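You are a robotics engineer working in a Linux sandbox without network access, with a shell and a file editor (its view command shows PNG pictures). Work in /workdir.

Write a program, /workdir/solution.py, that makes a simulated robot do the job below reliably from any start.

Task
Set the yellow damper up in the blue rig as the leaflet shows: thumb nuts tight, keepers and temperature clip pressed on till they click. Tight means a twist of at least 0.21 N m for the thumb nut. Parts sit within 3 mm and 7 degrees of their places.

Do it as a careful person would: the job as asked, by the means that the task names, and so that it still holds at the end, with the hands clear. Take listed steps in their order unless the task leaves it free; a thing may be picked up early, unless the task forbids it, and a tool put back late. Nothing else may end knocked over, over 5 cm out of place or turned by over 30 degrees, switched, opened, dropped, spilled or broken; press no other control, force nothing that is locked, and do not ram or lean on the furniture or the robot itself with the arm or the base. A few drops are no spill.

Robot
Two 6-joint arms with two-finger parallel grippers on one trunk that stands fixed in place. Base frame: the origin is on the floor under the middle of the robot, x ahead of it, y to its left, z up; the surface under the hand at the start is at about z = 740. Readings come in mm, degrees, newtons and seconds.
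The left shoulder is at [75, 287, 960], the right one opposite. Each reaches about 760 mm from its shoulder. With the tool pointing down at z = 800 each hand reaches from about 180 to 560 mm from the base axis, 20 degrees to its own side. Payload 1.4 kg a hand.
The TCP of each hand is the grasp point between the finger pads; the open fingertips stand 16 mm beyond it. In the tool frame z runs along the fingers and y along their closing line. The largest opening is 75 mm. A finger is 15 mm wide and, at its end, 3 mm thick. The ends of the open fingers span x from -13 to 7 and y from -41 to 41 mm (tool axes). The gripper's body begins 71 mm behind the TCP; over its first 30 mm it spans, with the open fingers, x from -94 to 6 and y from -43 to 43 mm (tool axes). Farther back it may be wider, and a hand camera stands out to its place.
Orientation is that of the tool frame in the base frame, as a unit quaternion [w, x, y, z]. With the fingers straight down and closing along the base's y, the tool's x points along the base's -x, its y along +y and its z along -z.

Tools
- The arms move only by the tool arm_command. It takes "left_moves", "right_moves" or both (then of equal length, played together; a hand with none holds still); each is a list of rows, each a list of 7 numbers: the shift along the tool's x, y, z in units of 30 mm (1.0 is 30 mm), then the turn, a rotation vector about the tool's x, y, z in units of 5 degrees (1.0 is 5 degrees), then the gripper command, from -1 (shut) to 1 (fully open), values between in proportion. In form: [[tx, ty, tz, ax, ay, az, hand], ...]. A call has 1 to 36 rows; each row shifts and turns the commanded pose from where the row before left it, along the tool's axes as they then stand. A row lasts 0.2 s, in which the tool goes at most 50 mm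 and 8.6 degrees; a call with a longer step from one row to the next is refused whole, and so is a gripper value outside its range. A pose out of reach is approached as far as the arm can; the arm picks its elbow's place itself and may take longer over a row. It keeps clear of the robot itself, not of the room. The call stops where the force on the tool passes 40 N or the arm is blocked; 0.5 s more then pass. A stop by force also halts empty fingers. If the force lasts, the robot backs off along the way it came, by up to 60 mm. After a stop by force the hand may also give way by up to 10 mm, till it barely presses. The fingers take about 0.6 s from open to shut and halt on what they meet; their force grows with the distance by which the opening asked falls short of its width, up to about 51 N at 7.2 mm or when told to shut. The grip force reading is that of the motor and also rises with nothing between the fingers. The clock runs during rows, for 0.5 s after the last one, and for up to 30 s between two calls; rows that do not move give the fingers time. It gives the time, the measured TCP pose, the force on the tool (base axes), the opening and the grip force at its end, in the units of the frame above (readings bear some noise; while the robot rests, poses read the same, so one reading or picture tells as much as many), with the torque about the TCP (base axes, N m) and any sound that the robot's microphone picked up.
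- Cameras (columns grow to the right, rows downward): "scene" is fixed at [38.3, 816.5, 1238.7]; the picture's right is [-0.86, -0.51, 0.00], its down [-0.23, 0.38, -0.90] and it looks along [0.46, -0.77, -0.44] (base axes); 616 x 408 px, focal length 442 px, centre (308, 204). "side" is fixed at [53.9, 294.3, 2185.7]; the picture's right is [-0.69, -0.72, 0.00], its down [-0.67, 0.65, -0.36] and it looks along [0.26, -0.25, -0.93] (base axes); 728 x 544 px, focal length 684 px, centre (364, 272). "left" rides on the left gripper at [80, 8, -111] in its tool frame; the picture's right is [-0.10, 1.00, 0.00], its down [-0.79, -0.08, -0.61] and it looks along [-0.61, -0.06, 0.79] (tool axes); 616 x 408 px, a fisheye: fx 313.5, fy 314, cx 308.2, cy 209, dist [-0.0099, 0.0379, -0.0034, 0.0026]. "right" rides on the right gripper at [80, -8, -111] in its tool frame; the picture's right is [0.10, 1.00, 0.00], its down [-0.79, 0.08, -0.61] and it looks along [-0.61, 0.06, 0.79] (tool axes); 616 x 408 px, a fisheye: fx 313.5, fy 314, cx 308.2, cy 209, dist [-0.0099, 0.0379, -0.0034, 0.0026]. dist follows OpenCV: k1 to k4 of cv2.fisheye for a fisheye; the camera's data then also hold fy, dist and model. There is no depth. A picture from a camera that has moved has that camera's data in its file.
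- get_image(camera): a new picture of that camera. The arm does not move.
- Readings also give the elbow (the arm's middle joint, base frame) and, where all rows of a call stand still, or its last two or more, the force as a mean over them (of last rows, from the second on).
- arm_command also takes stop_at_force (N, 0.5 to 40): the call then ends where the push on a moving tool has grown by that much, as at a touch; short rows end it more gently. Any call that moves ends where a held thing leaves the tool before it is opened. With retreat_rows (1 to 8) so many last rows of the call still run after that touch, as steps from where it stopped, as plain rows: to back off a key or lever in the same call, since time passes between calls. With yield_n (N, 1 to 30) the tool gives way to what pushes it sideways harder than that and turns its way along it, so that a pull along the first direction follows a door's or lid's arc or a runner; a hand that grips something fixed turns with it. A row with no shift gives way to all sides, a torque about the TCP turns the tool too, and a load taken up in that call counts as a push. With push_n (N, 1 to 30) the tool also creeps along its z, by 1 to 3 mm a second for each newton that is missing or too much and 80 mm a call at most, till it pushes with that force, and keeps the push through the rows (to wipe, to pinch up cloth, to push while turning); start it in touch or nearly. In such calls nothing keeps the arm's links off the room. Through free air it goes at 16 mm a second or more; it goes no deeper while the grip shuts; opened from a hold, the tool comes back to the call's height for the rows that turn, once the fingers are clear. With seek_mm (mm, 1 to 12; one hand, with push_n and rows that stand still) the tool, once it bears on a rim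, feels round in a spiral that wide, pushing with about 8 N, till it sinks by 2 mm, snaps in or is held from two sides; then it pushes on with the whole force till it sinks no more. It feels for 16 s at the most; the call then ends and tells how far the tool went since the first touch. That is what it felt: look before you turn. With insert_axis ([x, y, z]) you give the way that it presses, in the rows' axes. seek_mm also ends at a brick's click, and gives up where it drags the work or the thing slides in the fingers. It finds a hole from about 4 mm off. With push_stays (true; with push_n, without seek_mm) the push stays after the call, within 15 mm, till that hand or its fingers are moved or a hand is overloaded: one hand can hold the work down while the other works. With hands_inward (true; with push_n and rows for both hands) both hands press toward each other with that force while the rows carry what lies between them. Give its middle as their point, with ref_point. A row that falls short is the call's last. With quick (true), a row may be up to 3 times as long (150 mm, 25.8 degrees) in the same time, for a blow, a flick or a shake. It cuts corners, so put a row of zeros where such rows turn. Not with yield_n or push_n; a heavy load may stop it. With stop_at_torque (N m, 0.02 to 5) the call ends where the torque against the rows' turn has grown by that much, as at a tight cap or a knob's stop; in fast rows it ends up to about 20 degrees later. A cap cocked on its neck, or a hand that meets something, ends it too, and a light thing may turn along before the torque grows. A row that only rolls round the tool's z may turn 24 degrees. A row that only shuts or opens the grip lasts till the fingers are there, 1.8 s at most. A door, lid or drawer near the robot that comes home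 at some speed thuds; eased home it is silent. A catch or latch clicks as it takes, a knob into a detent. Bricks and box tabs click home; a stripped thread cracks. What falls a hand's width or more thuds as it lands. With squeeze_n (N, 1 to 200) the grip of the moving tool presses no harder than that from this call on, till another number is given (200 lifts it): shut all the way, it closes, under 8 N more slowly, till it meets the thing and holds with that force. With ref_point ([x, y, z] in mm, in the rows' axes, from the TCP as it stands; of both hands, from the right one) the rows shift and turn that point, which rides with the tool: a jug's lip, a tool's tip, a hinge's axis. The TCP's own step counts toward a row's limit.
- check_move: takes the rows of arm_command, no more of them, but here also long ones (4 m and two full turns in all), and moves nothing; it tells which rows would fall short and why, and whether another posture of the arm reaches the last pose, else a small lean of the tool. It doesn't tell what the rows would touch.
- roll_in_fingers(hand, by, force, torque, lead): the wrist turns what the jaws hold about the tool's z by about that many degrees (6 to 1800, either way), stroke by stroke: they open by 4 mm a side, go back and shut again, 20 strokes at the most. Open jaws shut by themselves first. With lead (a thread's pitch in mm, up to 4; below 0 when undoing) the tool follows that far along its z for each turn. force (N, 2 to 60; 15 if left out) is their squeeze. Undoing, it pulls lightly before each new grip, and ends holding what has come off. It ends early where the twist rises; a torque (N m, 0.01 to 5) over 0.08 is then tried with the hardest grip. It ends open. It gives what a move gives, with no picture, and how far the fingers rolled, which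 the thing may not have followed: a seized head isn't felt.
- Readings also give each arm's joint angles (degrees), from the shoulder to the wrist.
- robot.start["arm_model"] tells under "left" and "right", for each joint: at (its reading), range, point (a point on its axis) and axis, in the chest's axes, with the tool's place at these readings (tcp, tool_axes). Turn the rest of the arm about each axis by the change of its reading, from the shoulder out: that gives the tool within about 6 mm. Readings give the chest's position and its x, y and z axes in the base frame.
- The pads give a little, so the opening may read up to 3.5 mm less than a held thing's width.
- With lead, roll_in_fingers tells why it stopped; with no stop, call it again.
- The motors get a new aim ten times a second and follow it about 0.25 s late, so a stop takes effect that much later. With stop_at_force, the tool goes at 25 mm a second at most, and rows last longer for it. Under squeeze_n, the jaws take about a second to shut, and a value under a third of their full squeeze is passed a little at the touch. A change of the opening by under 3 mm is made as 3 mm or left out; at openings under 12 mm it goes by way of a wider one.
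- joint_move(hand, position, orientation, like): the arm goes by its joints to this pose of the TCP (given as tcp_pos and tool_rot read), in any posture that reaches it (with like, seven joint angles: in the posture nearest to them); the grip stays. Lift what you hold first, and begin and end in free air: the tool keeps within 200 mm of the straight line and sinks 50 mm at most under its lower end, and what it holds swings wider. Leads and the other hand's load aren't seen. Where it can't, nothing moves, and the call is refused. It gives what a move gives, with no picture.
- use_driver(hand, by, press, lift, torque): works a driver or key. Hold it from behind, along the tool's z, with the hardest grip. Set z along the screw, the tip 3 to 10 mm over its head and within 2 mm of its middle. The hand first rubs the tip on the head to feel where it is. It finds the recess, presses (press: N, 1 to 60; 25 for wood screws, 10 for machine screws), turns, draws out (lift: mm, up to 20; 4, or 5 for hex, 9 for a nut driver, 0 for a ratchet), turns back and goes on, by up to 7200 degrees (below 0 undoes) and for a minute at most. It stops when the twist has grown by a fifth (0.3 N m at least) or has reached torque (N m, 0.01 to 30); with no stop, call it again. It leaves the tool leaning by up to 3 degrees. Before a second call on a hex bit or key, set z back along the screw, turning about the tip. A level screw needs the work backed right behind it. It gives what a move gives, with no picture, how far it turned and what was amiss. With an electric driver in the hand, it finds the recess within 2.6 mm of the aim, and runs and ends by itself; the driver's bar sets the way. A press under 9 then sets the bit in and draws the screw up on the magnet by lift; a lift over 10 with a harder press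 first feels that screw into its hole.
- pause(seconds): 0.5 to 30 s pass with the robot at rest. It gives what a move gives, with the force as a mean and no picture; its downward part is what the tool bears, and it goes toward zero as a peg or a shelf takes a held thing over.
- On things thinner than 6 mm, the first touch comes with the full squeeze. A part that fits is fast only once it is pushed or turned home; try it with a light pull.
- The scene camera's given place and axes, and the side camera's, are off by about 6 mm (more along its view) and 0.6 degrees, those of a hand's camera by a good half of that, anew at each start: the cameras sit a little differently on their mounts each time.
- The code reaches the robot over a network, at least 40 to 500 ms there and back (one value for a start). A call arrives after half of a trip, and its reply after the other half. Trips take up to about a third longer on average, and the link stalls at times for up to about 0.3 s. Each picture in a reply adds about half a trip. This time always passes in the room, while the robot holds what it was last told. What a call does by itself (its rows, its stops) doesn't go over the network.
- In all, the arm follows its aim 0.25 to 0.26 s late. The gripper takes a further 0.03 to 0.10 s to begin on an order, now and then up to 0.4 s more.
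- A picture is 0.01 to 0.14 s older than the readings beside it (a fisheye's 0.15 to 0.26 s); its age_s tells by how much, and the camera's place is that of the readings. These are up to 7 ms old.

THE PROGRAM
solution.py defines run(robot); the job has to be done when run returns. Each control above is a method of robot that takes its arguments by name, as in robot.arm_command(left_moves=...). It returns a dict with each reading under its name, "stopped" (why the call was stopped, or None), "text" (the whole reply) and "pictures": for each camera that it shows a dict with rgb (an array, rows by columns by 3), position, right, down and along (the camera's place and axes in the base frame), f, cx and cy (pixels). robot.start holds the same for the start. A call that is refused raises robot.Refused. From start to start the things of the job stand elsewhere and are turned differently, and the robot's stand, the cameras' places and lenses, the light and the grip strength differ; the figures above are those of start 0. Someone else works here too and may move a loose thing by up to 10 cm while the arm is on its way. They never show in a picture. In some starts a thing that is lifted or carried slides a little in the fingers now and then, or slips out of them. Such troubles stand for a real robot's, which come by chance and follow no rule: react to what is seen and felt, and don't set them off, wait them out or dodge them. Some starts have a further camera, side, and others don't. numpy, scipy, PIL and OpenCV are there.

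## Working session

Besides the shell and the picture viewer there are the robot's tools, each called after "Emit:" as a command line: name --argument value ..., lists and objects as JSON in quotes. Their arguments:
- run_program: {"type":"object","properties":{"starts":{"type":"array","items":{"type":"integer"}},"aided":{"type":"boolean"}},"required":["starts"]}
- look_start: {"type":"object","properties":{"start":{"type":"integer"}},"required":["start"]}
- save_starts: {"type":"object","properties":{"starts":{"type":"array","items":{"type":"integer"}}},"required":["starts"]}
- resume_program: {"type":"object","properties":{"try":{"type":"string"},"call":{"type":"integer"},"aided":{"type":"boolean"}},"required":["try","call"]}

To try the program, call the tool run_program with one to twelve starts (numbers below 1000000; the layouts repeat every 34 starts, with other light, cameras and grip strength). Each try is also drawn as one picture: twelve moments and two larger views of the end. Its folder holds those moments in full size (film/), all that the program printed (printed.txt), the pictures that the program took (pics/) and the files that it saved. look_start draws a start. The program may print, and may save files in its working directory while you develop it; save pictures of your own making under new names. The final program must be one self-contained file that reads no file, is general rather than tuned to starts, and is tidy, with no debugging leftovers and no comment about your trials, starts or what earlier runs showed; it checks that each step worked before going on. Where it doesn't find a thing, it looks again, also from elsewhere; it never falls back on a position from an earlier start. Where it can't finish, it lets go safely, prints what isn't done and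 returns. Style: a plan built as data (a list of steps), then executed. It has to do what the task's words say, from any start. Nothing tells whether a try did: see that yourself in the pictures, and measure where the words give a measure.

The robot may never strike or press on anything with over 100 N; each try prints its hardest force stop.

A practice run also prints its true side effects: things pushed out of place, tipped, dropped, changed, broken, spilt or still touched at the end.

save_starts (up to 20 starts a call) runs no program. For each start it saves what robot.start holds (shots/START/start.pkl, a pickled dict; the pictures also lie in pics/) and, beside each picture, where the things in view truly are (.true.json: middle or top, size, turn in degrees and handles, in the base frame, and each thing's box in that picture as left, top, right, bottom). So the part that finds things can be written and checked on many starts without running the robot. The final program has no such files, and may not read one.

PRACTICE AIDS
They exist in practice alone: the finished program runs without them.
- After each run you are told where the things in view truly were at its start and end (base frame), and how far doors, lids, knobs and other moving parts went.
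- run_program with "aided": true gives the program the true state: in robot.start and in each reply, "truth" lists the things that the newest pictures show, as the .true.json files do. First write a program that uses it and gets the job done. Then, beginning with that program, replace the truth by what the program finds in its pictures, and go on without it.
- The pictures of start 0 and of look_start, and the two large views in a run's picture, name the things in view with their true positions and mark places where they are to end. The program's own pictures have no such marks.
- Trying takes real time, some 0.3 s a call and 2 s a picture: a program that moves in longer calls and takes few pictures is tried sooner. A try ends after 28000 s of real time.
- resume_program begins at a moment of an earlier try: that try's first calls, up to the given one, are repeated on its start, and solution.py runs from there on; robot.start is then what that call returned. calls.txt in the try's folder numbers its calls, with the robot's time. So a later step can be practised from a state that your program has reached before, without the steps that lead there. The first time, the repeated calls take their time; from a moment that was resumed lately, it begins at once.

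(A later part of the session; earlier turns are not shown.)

```bash
cd /workdir; wc -l src/*; cat build.sh; cat solution.py
```

```text
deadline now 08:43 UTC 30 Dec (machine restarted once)
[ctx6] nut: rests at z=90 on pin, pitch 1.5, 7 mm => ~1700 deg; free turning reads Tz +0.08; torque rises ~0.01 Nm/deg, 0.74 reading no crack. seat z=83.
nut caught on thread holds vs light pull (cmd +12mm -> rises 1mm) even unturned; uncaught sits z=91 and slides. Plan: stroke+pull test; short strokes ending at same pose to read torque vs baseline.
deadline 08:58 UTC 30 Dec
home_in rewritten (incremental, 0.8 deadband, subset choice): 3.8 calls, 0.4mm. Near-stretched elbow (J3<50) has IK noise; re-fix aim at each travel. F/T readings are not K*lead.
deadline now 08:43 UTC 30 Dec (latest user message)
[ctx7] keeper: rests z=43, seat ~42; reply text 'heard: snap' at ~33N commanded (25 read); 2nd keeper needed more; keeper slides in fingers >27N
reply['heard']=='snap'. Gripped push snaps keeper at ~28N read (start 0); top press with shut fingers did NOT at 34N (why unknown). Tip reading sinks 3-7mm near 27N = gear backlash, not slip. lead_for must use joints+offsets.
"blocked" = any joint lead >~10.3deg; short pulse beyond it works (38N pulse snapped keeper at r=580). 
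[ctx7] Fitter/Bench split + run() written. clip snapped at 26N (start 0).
   80 src/a_geom.py
  107 src/b_arm.py
  132 src/c_shape.py
   73 src/d_models.py
  140 src/d_parts.py
  140 src/e_view.py
  206 src/f_hand.py
  123 src/g_calibrate.py
  135 src/h_find.py
  212 src/i_plan.py
   43 src/j_steps.py
  128 src/k_bench.py
  352 src/l_fitter.py
   11 src/m_run.py
 1882 total
#!/bin/bash
cd /workdir; cat src/[a-y]_*.py > sol.py
import sys; sys.path.insert(0,'/workdir')
from dev import *
def run(robot):
    b=restore(robot,'/workdir/runs/035_start0/c14.pkl')
    go(b)
```

```bash
cd /workdir; cat src/a_geom.py src/b_arm.py src/c_shape.py src/d_models.py
```

```text
import contextlib
import copy
import functools
import itertools
from dataclasses import dataclass, field

import cv2
import numpy as np
from scipy import ndimage
from scipy.optimize import least_squares
from scipy.spatial.transform import Rotation

# ---------------------------------------------------------------- geometry (mm, degrees)

X, Y, Z = np.eye(3)


def turn(axis, degrees):
    """Rotation matrix about a unit axis."""
    return cv2.Rodrigues(np.radians(degrees) * np.asarray(axis, float))[0]


def frame(position=(0, 0, 0), rotation=None):
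    """A 4 x 4 pose."""
    pose = np.eye(4)
    pose[:3, 3] = position
    if rotation is not None:
        pose[:3, :3] = rotation
    return pose


def flat(x, y, z, yaw=0.0):
    """An upright pose."""
    return frame((x, y, z), turn(Z, yaw))


def inverse(pose):
    return frame(-pose[:3, :3].T @ pose[:3, 3], pose[:3, :3].T)


def apply(pose, points):
    return np.asarray(points, float) @ pose[:3, :3].T + pose[:3, 3]


def shifted(pose, shift):
    return frame(pose[:3, 3] + shift, pose[:3, :3])


def nudged(pose, step, about=None):
    """The pose moved by step = (shift, rotation vector), turning about a point."""
    about = pose[:3, 3] if about is None else about
    rotation = turn(step[3:], 1.0)
    return frame(rotation @ (pose[:3, 3] - about) + about + step[:3], rotation @ pose[:3, :3])


def rotation_vector(rotation):
    return np.degrees(Rotation.from_matrix(rotation).as_rotvec())


def difference(pose, origin):
    """The step that nudges origin onto pose."""
    return np.r_[pose[:3, 3] - origin[:3, 3], rotation_vector(pose[:3, :3] @ origin[:3, :3].T)]


def yaw_of(pose):
    return np.degrees(np.arctan2(pose[1, 0] - pose[0, 1], pose[0, 0] + pose[1, 1]))


def tilt_of(pose):
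    return np.degrees(np.arccos(np.clip(pose[2, 2], -1, 1)))


def wrap(degrees, period=360.0):
    return (degrees + period / 2) % period - period / 2


def norm(vector):
    return np.linalg.norm(vector, axis=-1)


# ---------------------------------------------------------------- arm kinematics

SIDES = {"left": 1.0, "right": -1.0}
LOWEST = np.array([-148.0, -88.0, 13.8, -88.0, 2.0, -118.0])
HIGHEST = np.array([173.0, 118.0, 175.0, 88.0, 178.0, 118.0])
UPPER_ARM, FOREARM, FOREARM_BEND, WRIST_LINK = 264.0, np.hypot(245, 60), np.arctan2(60, 245), 74.0
WRIST_IN_TOOL = np.array([-44.0, 0.0, -166.3])


def dot(first, second):
    return (first * second).sum(-1, keepdims=True)


def shoulder(side):
    return np.array([60.0, 300.0 * side, 960.0])


def skeleton(side, joints):
    """For joint angles (..., 6): the tool's poses, a point on each joint's axis, and those axes."""
    q1, q2, q3, q4, q5, q6 = np.moveaxis(np.radians(joints)[..., None], -2, 0)
    out = X * np.cos(q1) - side * Y * np.sin(q1)
    across = np.cross(Z, out)

    def raised(angle):
        return out * np.sin(angle) + Z * np.cos(angle)

    base = shoulder(side) + 20 * out
    elbow = base + UPPER_ARM * raised(q2)
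    cuff = elbow + FOREARM * raised(q2 + q3 - FOREARM_BEND)
    link, back = raised(q2 + q3 + q4), raised(q2 + q3 + q4 + np.pi / 2)
    wrist = cuff + WRIST_LINK * link
    z = link * np.sin(q5) - side * across * np.cos(q5)
    x = back * np.cos(q6) - side * np.cross(z, back) * np.sin(q6)
    poses = np.zeros(x.shape[:-1] + (4, 4))
    poses[..., :3, :] = np.stack([x, np.cross(z, x), z, wrist - WRIST_IN_TOOL[0] * x - WRIST_IN_TOOL[2] * z], -1)
    poses[..., 3, 3] = 1
    return (poses, np.stack([base - 20 * out, base, elbow, cuff, wrist, wrist], -2),
            np.stack([0 * out - side * Z, across, across, across, -side * back, -side * z], -2))


def forward(side, joints):
    return skeleton(side, joints)[0]


def backward(side, poses):
    """Joint angles for tool poses (..., 4, 4). Out of reach, the elbow comes out overstretched."""
    x, z = poses[..., :3, 0], poses[..., :3, 2]
    reach = poses[..., :3, 3] + WRIST_IN_TOOL[0] * x + WRIST_IN_TOOL[2] * z - shoulder(side)
    radius = norm(reach[..., :2])[..., None]
    out = reach * (1, 1, 0) / radius
    pitch = np.arctan2(dot(z, out), z[..., 2:]) % (2 * np.pi)
    q5 = np.arccos(np.clip(-side * dot(z, np.cross(Z, out)), -1, 1))
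    far, high = radius - 20 - WRIST_LINK * np.sin(pitch), reach[..., 2:] - WRIST_LINK * np.cos(pitch)
    cosine = (far ** 2 + high ** 2 - UPPER_ARM ** 2 - FOREARM ** 2) / (2 * UPPER_ARM * FOREARM)
    bend = np.arccos(np.clip(cosine, -1, 1)) - np.maximum(cosine - 1, 0)
    q2 = np.arctan2(far, high) - np.arctan2(FOREARM * np.sin(bend), UPPER_ARM + FOREARM * np.cos(bend))
    q3 = bend + FOREARM_BEND
    back = out * np.cos(pitch) - Z * np.sin(pitch)
    q6 = -side * np.arctan2(dot(np.cross(back, x), z), dot(back, x))
    q1 = -side * np.arctan2(out[..., 1:2], out[..., :1])
    return np.degrees(np.concatenate([q1, q2, q3, pitch - q2 - q3, q5, q6], -1))


def slack(joints):
    """Degrees to the nearest joint limit, or to where the upper arm leans on the chest."""
    room = np.minimum(joints - LOWEST, HIGHEST - joints)
    room[..., 1] = np.minimum(room[..., 1], joints[..., 1] + 22)
    room[..., 2] = np.minimum((joints[..., 2] - LOWEST[2] - 8) / 2, HIGHEST[2] - joints[..., 2])
    return room.min(-1)


def trunk_gap(poses):
    """How far tool poses in the base frame are from where the arm refuses to go."""
    balls = np.array([(73, 0, -127, 13), (-22, 0, -35, 42), (-30, 0, -84, 58)])
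    centres = poses[..., ::2, :3] @ balls[:, :3].T + poses[..., ::2, 3:] - ((172,), (871,))
    return (np.linalg.norm(np.maximum(centres, 0), axis=-2) - balls[:, 3]).min(-1)


def jacobian(side, joints, point):
    """How a point of the tool shifts (mm) and turns (degrees) for a degree of each joint."""
    pose, points, axes = skeleton(side, joints)
    return np.c_[np.radians(np.cross(axes, apply(pose, point) - points)), axes].T


def gravity_torques(side, joints):
    """About what each joint bears of the arm's own weight (N m)."""
    poses, points, axes = skeleton(side, joints)
    centres = [(points[..., j, :] + points[..., j + 1, :]) / 2 for j in (1, 2, 3)]
    centres += [points[..., 4, :] + along * poses[..., :3, 2] for along in (20, 80)]
    torques = np.zeros(np.shape(joints))
    for last, (mass, centre) in enumerate(zip((1.4, 1.0, 0.45, 0.4, 0.7), centres), 2):
        moments = np.cross(centre[..., None, :] - points, -9.81e-3 * mass * Z)
        torques[..., :last] += dot(moments, axes)[..., :last, 0]
    return torques


def pointing(yaw=0.0, pitch=0.0):
    """Tool rotation: fingers down, then swung by pitch toward the heading yaw."""
    return turn(Z, yaw) @ turn(Y, -pitch) @ np.diag([-1.0, 1.0, -1.0])


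def heading(side, position):
    """The direction from the shoulder to a place."""
    offset = np.asarray(position)[:2] - shoulder(side)[:2]
    return np.degrees(np.arctan2(offset[1], offset[0]))


# ---------------------------------------------------------------- shapes

class Shape:
    """Boxes and cylinders, with the edges of them that show in a picture."""

    def __init__(self, spacing=2.0):
        self.spacing = spacing
        self.boxes, self.cylinders, self.outlines = [], [], []
        self.points, self.tangents = np.zeros((0, 3)), np.zeros((0, 3))

    def _add(self, points, tangents):
        self.points = np.vstack([self.points, points])
        self.tangents = np.vstack([self.tangents, np.broadcast_to(tangents, points.shape)])
        return self

    def _along(self, length):
        count = max(2, int(length / self.spacing))
        return (np.arange(count) + 0.5) / count

    def line(self, start, end):
        start, span = np.array(start, float), np.subtract(end, start)
        return self._add(start + self._along(norm(span))[:, None] * span, span / norm(span))

    def path(self, corners):
        for start, end in zip(corners, corners[1:]):
            self.line(start, end)
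        return self

    def rectangle(self, xs, ys, z):
        return self.path([(xs[i], ys[j], z) for i, j in ((0, 0), (1, 0), (1, 1), (0, 1), (0, 0))])

    def circle(self, centre, radius, axis=2):
        angles = 2 * np.pi * self._along(max(2 * np.pi * radius, 12 * self.spacing))[:, None]
        u, v = np.eye(3)[(axis + 1) % 3], np.eye(3)[(axis + 2) % 3]
        return self._add(centre + radius * (u * np.cos(angles) + v * np.sin(angles)),
                         v * np.cos(angles) - u * np.sin(angles))

    def box(self, xs, ys, zs, edges="top sides"):
        self.boxes.append(np.array([xs, ys, zs], float).T)
        if "top" in edges:
            self.rectangle(xs, ys, zs[1])
        if "foot" in edges:
            self.rectangle(xs, ys, zs[0])
        if "sides" in edges:
            for x, y in itertools.product(xs, ys):
                self.line((x, y, zs[0]), (x, y, zs[1]))
        return self

    def cylinder(self, centre, radius, span, edges="top sides", axis=2):
        """centre: the two coordinates across the axis; span: the two ends along it."""
        foot, top = (np.insert(np.array(centre, float), axis, end) for end in span)
        self.cylinders.append((foot, radius, span[1] - span[0], axis))
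        if "top" in edges:
            self.circle(top, radius, axis)
        if "foot" in edges:
            self.circle(foot, radius, axis)
        if "sides" in edges:
            self.outlines.append((foot + self._along(span[1] - span[0])[:, None] * (top - foot),
                                  radius, np.eye(3)[axis]))
        return self

    @property
    def reach(self):
        """How far the shape goes from its origin."""
        return norm(self.points).max()

    def edges(self, eye):
        """Points and tangents of all edges, with the cylinders' outlines as seen from eye."""
        points, tangents = [self.points], [self.tangents]
        for spine, radius, axis in self.outlines:
            toward = eye - spine[0]
            toward = toward - (toward @ axis) * axis
            distance = norm(toward)
            if distance > 1.5 * radius:
                cosine = radius / distance
                across = np.cross(axis, toward) * np.sqrt(1 - cosine ** 2)
                for side in (1, -1):
                    points.append(spine + (toward * cosine + side * across) * cosine)
                    tangents.append(np.broadcast_to(axis, spine.shape))
        return np.vstack(points), np.vstack(tangents)

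    def hides(self, eye, points, grow=-0.25):
        """Which of the points lie behind the solids, grown by a margin, as seen from eye."""
        rays = points - eye
        rays = np.where(np.abs(rays) < 1e-9, 1e-9, rays)
        hidden = np.zeros(len(points), bool)
        for low, high in self.boxes:
            first, second = (low - grow - eye) / rays, (high + grow - eye) / rays
            enter, leave = np.minimum(first, second).max(1), np.maximum(first, second).min(1)
            hidden |= (enter < leave) & (enter < 1) & (leave > 0)
        for foot, radius, length, axis in self.cylinders:
            across = [(axis + 1) % 3, (axis + 2) % 3]
            start, step = (eye - foot)[across], rays[:, across]
            a, b = (step * step).sum(1), step @ start
            root = np.sqrt(np.maximum(b * b - a * (start @ start - (radius + grow) ** 2), 0))
            first = (foot[axis] - grow - eye[axis]) / rays[:, axis]
            second = (foot[axis] + length + grow - eye[axis]) / rays[:, axis]
            enter = np.maximum(np.minimum(first, second), (-b - root) / a)
            leave = np.minimum(np.maximum(first, second), (-b + root) / a)
            hidden |= (enter < leave) & (enter < 1) & (leave > 0)
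        return hidden

    def skin(self, spacing):
        """Points all over the solids' surfaces."""
        def steps(low, high):
            return np.linspace(low, high, int(np.ceil((high - low) / spacing)) + 1)

        faces = []
        for box, axis in itertools.product(self.boxes, range(3)):
            lines = [box[:, axis] if other == axis else steps(*box[:, other]) for other in range(3)]
            faces.append(np.stack(np.meshgrid(*lines), -1).reshape(-1, 3))
        for foot, radius, length, axis in self.cylinders:
            rims = [(radius, along) for along in steps(0, length)]
            rims += itertools.product(steps(0, radius)[:-1], (0, length))
            for size, along in rims:
                angles = steps(0, 2 * np.pi * size) / max(size, 1e-9)
                faces.append(foot + np.insert(size * np.c_[np.cos(angles), np.sin(angles)], axis, along, 1))
        return np.vstack(faces)

    def distance(self, points):
        """How far each point is from the solids (negative inside)."""
        nearest = np.full(points.shape[:-1], np.inf)
        gaps = [np.maximum(low - points, points - high) for low, high in self.boxes]
        for foot, radius, length, axis in self.cylinders:
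            offset = points - foot
            gaps.append(np.stack([norm(np.delete(offset, axis, -1)) - radius,
                                  np.abs(offset[..., axis] - length / 2) - length / 2], -1))
        for gap in gaps:
            nearest = np.minimum(nearest, norm(np.maximum(gap, 0)) + np.minimum(gap.max(-1), 0))
        return nearest


# ---------------------------------------------------------------- the rig and the hand

TABLE = 740.0
PLATE = np.array([[-88.0, 58.0], [-243.0, 247.4]])
FULL_OPENING = 75.0


def rig_shape():
    """The rig; x = 0 is the damper's axis and z = 0 the table."""
    rig = Shape(2.5).box(*PLATE, (2, 12), "top foot")
    rig.box(PLATE[0] + (2, -2), PLATE[1] + (2, -2), (0, 14), "")
    rig.box((-22.2, 22.2), (126.2, 230.4), (12, 18.4), "top")
    rig.box((-31.4, 31.4), (-150.2, -81.7), (12, 18.3), "top")
    rig.box((-75.3, -31), (-118.1, -97.7), (12, 18.3), "")
    rig.path([(-33, -118.1, 18.4), (-75.3, -118.1, 18.4), (-75.3, -97.7, 18.4), (-33, -97.7, 18.4)])
    rig.box((-28, 28), (-243, -163), (12, 61.5), "")
    rig.rectangle((-40.1, -27.6), (156.8, 217.3), 14.3).rectangle((-15.3, 15.3), (-233.1, -172.5), 62.4)
    rig.spacing = 1.2
    for x, y in itertools.product((-75.9, 46.3), (-230.9, 235.2)):
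        rig.circle((x, y, 16.6), 4.1)
    for dowel in ((0, 214), (0, 188), (17, -131), (-17, -131)):
        rig.cylinder(dowel, 3.9, (20, 41.6))
    for post in ((34, 27), (-34, 27)):
        rig.cylinder(post, 3.8, (18, 100.6), "top").cylinder(post, 8.1, (12, 18), "top")
    for stud in ((-66, 92), (-66, -108)):
        rig.cylinder(stud, 6.9, (12, 33), "top").cylinder(stud, 2.9, (33, 50.3))
    return rig


def finger_outlines():
    """The open fingers' outlines as their camera sees them, in the tool frame."""
    fingers = Shape(1.5)
    for side in (-1, 1):
        for outline in ([(-7.2, 0.5, 14), (-14.7, 0.5, 7), (-42.2, 0.5, -35)],
                        [(6, 3.7, 11), (7.6, 6.8, -13.5), (7.4, 20.2, -45)]):
            fingers.path([(x, side * (FULL_OPENING / 2 + y), z) for x, y, z in outline])
    fingers.spacing = 0.25
    for side in (-1, 1):
        fingers.line((4, side * 38.0, 18.7), (4, side * 40.0, 18.7))
    return fingers


def finger_pieces(opening):
    """Corners of the convex pieces of the fingers and of their rack, in the tool frame."""
    levels = [(17, -8, 6, 3.5), (-13.5, -28, 8, 7), (-62, -60, 10, 27)]  # z, back, front, thickness
    pieces = [np.array([(x, side * (opening / 2 + y), z) for z, back, front, thickness in pair
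                        for x in (back, front) for y in (0, thickness)])
              for pair in zip(levels, levels[1:]) for side in (-1, 1)]
    return pieces + [np.array(list(itertools.product((-60, 10), (y, y + 25), (-56, -100))), float)
                     for y in np.arange(-62.5, 60, 25)]


def finger_skin():
    """Points on the inner and outer faces of the finger on the +y side, as if the grip were shut."""
    inner, outer = [], []
    for z in (17, 12, 7, 1, -5, -11, -18, -25, -32, -40, -48, -56, -64):
        back, front, thickness = (np.interp(-z, (-17, 13.5, 62), ends) for ends in ((-8, -28, -60), (6, 8, 10), (3.3, 7, 27)))
        for x in np.linspace(back, front, int((front - back) / (5 if z > -15 else 8)) + 2):
            inner += [(x, 0, z)] * (z > -20)
            outer.append((x, thickness, z))
    return np.array(inner), np.array(outer)


RIG = rig_shape()
INNER_FACE, OUTER_FACE = finger_skin()
PEDESTAL = Shape().box((150, 165), (-700, 700), (TABLE, 865), "")  # the robot's, in the base frame
GRIPPER_BODY = Shape().box((-94, 10), (-45, 45), (-110, -71), "").box((-60, 10), (-62, 62), (-100, -60), "")
CAMERA_BODY = Shape().box((-13, 13), (-21, 21), (-24, 8), "")
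HOUSING = np.vstack([GRIPPER_BODY.skin(16), apply(frame((80, 0, -111), turn(Y, -38)), CAMERA_BODY.skin(14)),
                     np.linspace((10, 0, -125), (80, 0, -120), 6),
                     Shape().cylinder((-44, 0), 36, (-200, -110), "").skin(24)])
```

```bash
cd /workdir; cat src/d_parts.py src/e_view.py
```

```text
# ---------------------------------------------------------------- the parts (z = 0 at the bottom)

def ring(radius, bore, height, bevel, foot=0.6):
    shape = Shape(1.2).cylinder((0, 0), radius, (foot, height - 0.1), "foot sides")
    return shape.circle((0, 0, height), radius - bevel).circle((0, 0, height), bore)


def block(xs, ys, height, holes, pin_top):
    """A block with dowel holes and an upright pin at the origin."""
    shape = Shape(1.5).box(xs, ys, (0.2, height), "top foot sides")
    for hole in holes:
        shape.circle((*hole, height), 4.2)
    return shape.cylinder((0, 0), 4.9, (height, pin_top - 0.2), "sides").circle((0, 0, pin_top), 3.8)


def bush_shape():
    return ring(14.2, 5.1, 27.2, 0.35, 20).cylinder((0, 0), 10.35, (2, 20), "foot sides")


def keeper_shape():
    return Shape(1.0).cylinder((0, 0), 7.8, (0.5, 13), "foot sides").cylinder((0, 0), 5.9, (13, 14.7), "top")


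def damper_shape():
    shape = Shape(1.5)
    for y in (-125, 125):
        shape.cylinder((0, y), 16.8, (8.6, 27.2), "top foot sides").circle((0, y, 28), 11.8)
    shape.spacing = 2.5
    shape.cylinder((0, 18), 18, (-16.7, 104.9), "top foot sides", 1).cylinder((0, 18), 5.3, (-108, -16.7), "sides", 1)
    return shape.circle((0, 54.6, 18), 18, 1).circle((0, 75.7, 18), 18, 1)


def sensor_shape():
    shape = Shape(1.2)
    for y in (-100, 100):
        shape.cylinder((0, y), 7.3, (5, 11.3), "top").circle((0, y, 11.3), 3.9)
    shape.spacing = 2.0
    shape.box((-8, 8), (-23, 85), (1.7, 14.2), "top foot sides").rectangle((-4.7, 4.7), (-0.2, 60.2), 15.9)
    return shape.cylinder((0, 8), 2.5, (-93, -23), "", 1)


def clip_shape():
    shape = Shape(1.5).box((-22.7, 22.7), (-9.4, 9.4), (25.9, 30), "top foot sides")
    for xs in ((-22.7, -19), (19, 22.7)):
        shape.box(xs, (-9.4, 9.4), (0, 25.9), "foot sides")
    return shape.box((-11.9, 11.9), (-8.3, 8.3), (30, 47.4), "top sides")


def stand_shape():
    shape = Shape(2.0).box((-25, 25), (-55, 55), (0.5, 6), "top")
    for y in (-30, 30):
        shape.cylinder((0, y), 8, (6, 19), "").cylinder((0, y), 3.5, (19, 26), "")
    return shape


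def leaflet_shape():
    """The leaflet, which leans back from its foot at x = 0."""
    shape, lean = Shape(4.0), 0.554
    for z in range(0, 280, 20):
        shape.box((lean * z, lean * z + 40), (-210, 210), (z, z + 20), "")
    return shape.path([(100 * lean, -210, 100), (0, -210, 2), (0, 210, 2), (100 * lean, 210, 100)])


def holds(points, axes, width, cost=0.0):
    """Ways to pinch a part: where the fingers' ends meet it, and along which axis. Later points cost more."""
    return [(np.array(point, float), axis, width, cost + 0.25 * rank) for rank, point in enumerate(points) for axis in axes]


def up(x, y, heights):
    return [(x, y, z) for z in heights]


ACROSS, LENGTHWISE = (X, -X), (Y, -Y)
ALL_ROUND = [turn(Z, yaw) @ X for yaw in range(0, 360, 15)]
UPRIGHT = frame()
ROUND = 24


@dataclass(eq=False)
class Kind:
    name: str
    shape: Shape
    colours: tuple             # its colours, as the pictures are sorted into them
    level: float               # the height at which its outline is sought
    symmetry: int = 1          # how many times it repeats in a turn about its z
    holds: list = field(default_factory=list)
    rests: tuple = (UPRIGHT,)  # the poses in which it can lie on the table
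    lookalikes: tuple = (0,)   # the turns after which its outline is about the same


LEAFLET = Kind("leaflet", leaflet_shape(), ("grey", "teal", "blue"), 2)
STAND = Kind("washer stand", stand_shape(), ("grey",), 2, 2)
LOAD_CELL = Kind("load cell", block((-18, 18), (-18, 80), 20, [(0, 41), (0, 67)], 71), ("grey", "purple"), 18, 1,
                 holds([(0, y, 14) for y in (32, 42, 22)], ACROSS, 36) + holds(up(0, 0, (36, 46)), ALL_ROUND, 9.6, 2),
                 lookalikes=(0, 180))
CROSSHEAD = Kind("crosshead", block((-28, 28), (-42, 17), 20, [(-17, -28), (17, -28)], 71), ("red",), 9, 1,
                 holds([(0, y, 14) for y in (-12, -4)], ACROSS, 56) + holds([(0, -12.5, 14)], LENGTHWISE, 59)
                 + holds(up(0, 0, (36, 46)), ALL_ROUND, 9.6, 1), lookalikes=(0, 90, 180, 270))
SPACER = Kind("spacer", ring(14.65, 5.1, 12, 0.6), ("teal",), 8, ROUND, holds(up(0, 0, (9.5, 11, 12.5, 14)), [X], 29))
DAMPER = Kind("damper", damper_shape(), ("yellow", "green", "grey"), 18, 1,
              [hold for roll in range(-24, 25, 8) for hold in holds(
                  [(0, y, 18) - deep * turn(Y, roll) @ Z for y in (25, 35, 45, 55) for deep in (3, -1)],
                  [turn(Y, roll) @ axis for axis in ACROSS], 36, abs(roll) / 8)])
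BUSH = Kind("bush", bush_shape(), ("red",), 18, ROUND, holds(up(0, 0, (24, 26, 28, 30)), [X], 29))
WASHER = Kind("washer", ring(15.7, 5.6, 3.1, 0), ("grey",), 2, ROUND, holds(up(0, 0, (3, 4.5, 6)), [X], 32))
NUT = Kind("thumb nut", ring(14.8, 5.5, 15.6, 0.4, 6).cylinder((0, 0), 10, (0, 6), ""), ("yellow",), 8, ROUND, holds(up(0, 0, (10, 11.5, 13, 14.5)), [X], 30))
SENSOR = Kind("sensor", sensor_shape(), ("purple", "grey"), 8, 1,
              holds([(0, y, z) for y in (20, 5, 35, 50) for z in (10, 13)], ACROSS, 16)
              + holds([(0, -34, z) for z in (10, 12.5)], ACROSS, 5, 8))
KEEPER = Kind("keeper", keeper_shape(), ("grey",), 8, ROUND, holds(up(0, 0, (9.5, 11, 12.5, 14)), [X], 16))
CLIP = Kind("temperature clip", clip_shape(), ("green",), 8, 2,
            holds([(0, y, z) for z in (41, 44) for y in (0, 4)], ACROSS, 24) + holds(up(0, 0, (38, 41)), [Y], 18)
            + holds([(0, y, 24) for y in (2, 4.5)], ACROSS, 45.4, 1) + holds([(0, y, 36.6) for y in (2, 4.5)], (Z, -Z), 21.5, 2),
            (frame((0, 25, 9.7), turn(X, 90)), UPRIGHT))
SADDLE = Kind("saddle", block((-46, 46), (-13, 13), 11.7, [(-34, 0), (34, 0)], 45), ("grey",), 8, 2,
              holds(up(0, 0, (9.5, 11, 12.5)), [Y], 26) + holds(up(0, 0, (25, 30)), ALL_ROUND[:12], 9.6, 1))
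WEIGHT = Kind("weight", ring(24.8, 5.4, 13.2, 0), ("grey",), 8, ROUND, holds(up(0, 0, (9.5, 11, 12.5, 14)), [X], 50))


@dataclass(eq=False)
class Thing:
    kind: Kind
    pose: np.ndarray

    @property
    def body(self):
        return self.kind.shape, self.pose

    def distance(self, points):
        return self.kind.shape.distance(apply(inverse(self.pose), points))

    def overlaps(self, other):
        return other.distance(apply(self.pose, self.kind.shape.points)).min() < -2 or self.apart(other.pose) < 12

    def apart(self, pose):
        """How far its middle is from where it would be at that pose."""
        middle = self.kind.shape.points.mean(0)
        return norm(apply(self.pose, middle) - apply(pose, middle))


# ---------------------------------------------------------------- pictures and edge fitting

TONES = np.array([[0.25, 1, 0.5], [0.5, -1, 0.5], [0.25, 0, -1]], np.float32)  # light, red, yellow


def given_camera_pose(picture):
    axes = np.array([picture["right"], picture["down"], picture["along"]], float).T
    return frame(picture["position"], Rotation.from_matrix(axes).as_matrix())


def sample(image, pixels, how=cv2.INTER_LINEAR):
    return cv2.remap(image, pixels.astype(np.float32), None, how)


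class View:
    """A picture of a hand camera; pose is the camera's (x right, y down, z along)."""

    def __init__(self, picture, pose):
        self.pose = pose
        self.rgb = np.ascontiguousarray(picture["rgb"], np.uint8)
        self.focal = np.array([picture["f"], picture.get("fy", picture["f"])])
        self.centre = np.array([picture["cx"], picture["cy"]])
        self.lens = np.r_[np.asarray(picture["dist"], float)[::-1], 1.0]
        self.free = np.zeros(self.rgb.shape[:2], np.uint8)
        self.free[4:-4, 4:-4] = 1
        self.hand = self.links = self.labels = None

    def project(self, points):
        local = (points - self.pose[:3, 3]) @ self.pose[:3, :3]
        radius = np.maximum(norm(local[..., :2]), 1e-9)
        angle = np.arctan2(radius, local[..., 2])
        bent = angle * np.polyval(self.lens, np.minimum(angle, 1.5) ** 2)
        return self.centre + self.focal * local[..., :2] * (bent / radius)[..., None]

    def rays(self, pixels):
        """The pixels' directions in the camera's axes."""
        offset = (np.asarray(pixels, float) - self.centre) / self.focal
        bent = np.maximum(norm(offset), 1e-9)
        angle = bent
        for _ in range(8):
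            angle = bent / np.polyval(self.lens, angle ** 2)
        return np.concatenate([offset * (np.sin(angle) / bent)[..., None], np.cos(angle)[..., None]], -1)

    def blank_out(self, points, margin):
        """Marks what the points' hull covers as not showing the scene."""
        hull = cv2.convexHull(self.project(points).round().astype(np.int32))
        cv2.fillPoly(self.free, [hull], 0)
        cv2.polylines(self.free, [hull], True, 0, 2 * margin + 1)

    def sees(self, points):
        return sample(self.free, self.project(points)[None], cv2.INTER_NEAREST)[0] > 0

    def visible_edges(self, bodies, others=()):
        """Edge points and tangents of bodies = [(shape, pose)] that nothing hides."""
        eye = self.pose[:3, 3]
        found = [(shape.edges(apply(inverse(pose), eye)), pose) for shape, pose in bodies]
        points = np.vstack([apply(pose, edge[0]) for edge, pose in found])
        tangents = np.vstack([edge[1] @ pose[:3, :3].T for edge, pose in found])
        keep = self.sees(points)
        for group, grow in ((bodies, -0.25), (others, 1.5)):
            for shape, pose in group:
                back = inverse(pose)
                keep[keep] = ~shape.hides(apply(back, eye), apply(back, points[keep]), grow)
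        return points[keep], tangents[keep]

    def edge_profiles(self, points, tangents, reach):
        """For each edge point: its normal's gradient by the point's place, and the contrast
        at half-pixel steps along that normal."""
        pixels = self.project(points)
        slopes = np.stack([(self.project(points + 0.1 * axis) - pixels) / 0.1 for axis in np.eye(3)], -1)
        along = np.einsum("nij,nj->ni", slopes, tangents)
        along /= np.maximum(norm(along), 1e-9)[:, None]
        normals = along[:, ::-1] * (1, -1)
        steps = np.arange(-2 * reach - 4, 2 * reach + 5) / 2
        places = pixels[:, None] + steps[:, None] * normals[:, None]
        tones = sum(sample(self.rgb, places + side * along[:, None], cv2.INTER_CUBIC) @ TONES
                    for side in (-1.0, 0.0, 1.0)) / 3
        contrast = norm(tones[:, 3:] + tones[:, 2:-1] - tones[:, 1:-2] - tones[:, :-3]) / 2
        contrast = (contrast[:, 1:] + contrast[:, :-1]) / (2 * tones[..., 0].mean(1, keepdims=True) + 60)
        contrast *= sample(self.free, places[:, 2:-2], cv2.INTER_NEAREST)
        return np.einsum("ni,nij->nj", normals, slopes), contrast


def on_level(eye, rays, z):
    """Where rays from eye meet the level z."""
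    return eye + rays * ((z - eye[..., 2]) / np.minimum(rays[..., 2], -1e-3))[..., None]


def nearest_edges(contrast, expected, width):
    """For each profile the offset (pixels) of the likeliest edge about expected, and its strength."""
    left, middle, right = contrast[:, :-2], contrast[:, 1:-1], contrast[:, 2:]
    peaks = (middle > left) & (middle >= right) & (left > 0) & (right > 0)
    steps = (np.arange(middle.shape[1]) - middle.shape[1] // 2) / 2
    offsets = steps + (right - left) / np.maximum(2 * middle - left - right, 1e-6) / 4
    strength = peaks * middle ** 2 / (middle ** 2 + 0.12 ** 2)
    score = strength * np.sqrt(middle) * np.exp(-0.5 * ((steps - expected[:, None]) / width) ** 2)
    best = np.arange(len(score)), score.argmax(1)
    return np.where(peaks[best], offsets[best], 0), strength[best]


@dataclass
class Fit:
    step: np.ndarray         # how the bodies have to be nudged
    information: np.ndarray  # inverse covariance of that step, from the pictures alone
    support: float           # share of the visible edges that the pictures confirm
    count: int               # number of visible edge points


def fit_edges(views, bodies, about, spread, others=(), reaches=(8, 4, 2, 2)):
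    """Moves bodies = [(shape, pose)] as one, about a point, until their edges lie on those in
    the views. spread: standard deviations (or the covariance) of the six-part step."""
    spread = np.asarray(spread, float)
    prior = np.linalg.inv(spread if spread.ndim == 2 else np.diag(np.maximum(spread, 1e-3) ** 2))
    step, fit = np.zeros(6), Fit(np.zeros(6), np.zeros((6, 6)), 0.0, 0)
    for reach in reaches:
        moved = [(shape, nudged(pose, step, about)) for shape, pose in bodies]
        rows, contrasts = [], []
        for view in views:
            points, tangents = view.visible_edges(moved, others)
            if len(points):
                gradient, contrast = view.edge_profiles(points, tangents, reach)
                rows.append(np.c_[gradient, np.radians(np.cross(points - about - step[:3], gradient))])
                contrasts.append(contrast)
        if sum(map(len, rows)) < 8:
            return Fit(step, np.zeros((6, 6)), 0.0, 0)
        rows, contrast, change = np.vstack(rows), np.vstack(contrasts), np.zeros(6)
        for width in np.geomspace(reach, max(reach / 3, 0.8), 4):
            offsets, strength = nearest_edges(contrast, rows @ change, width)
            for _ in range(2):
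                miss = offsets - rows @ change
                weights = strength / (1 + (miss / width) ** 2) ** 2
                information = (rows.T * weights) @ rows / max(width, 1.5) ** 2
                pull = (rows.T * weights) @ offsets / max(width, 1.5) ** 2
                change = np.linalg.solve(information + prior, pull - prior @ step)
        step = difference(nudged(nudged(frame(about), step), change), frame(about))
        support = np.mean(strength / (1 + (offsets - rows @ change) ** 4))
        fit = Fit(step, information, float(support), len(rows))
    return fit
```

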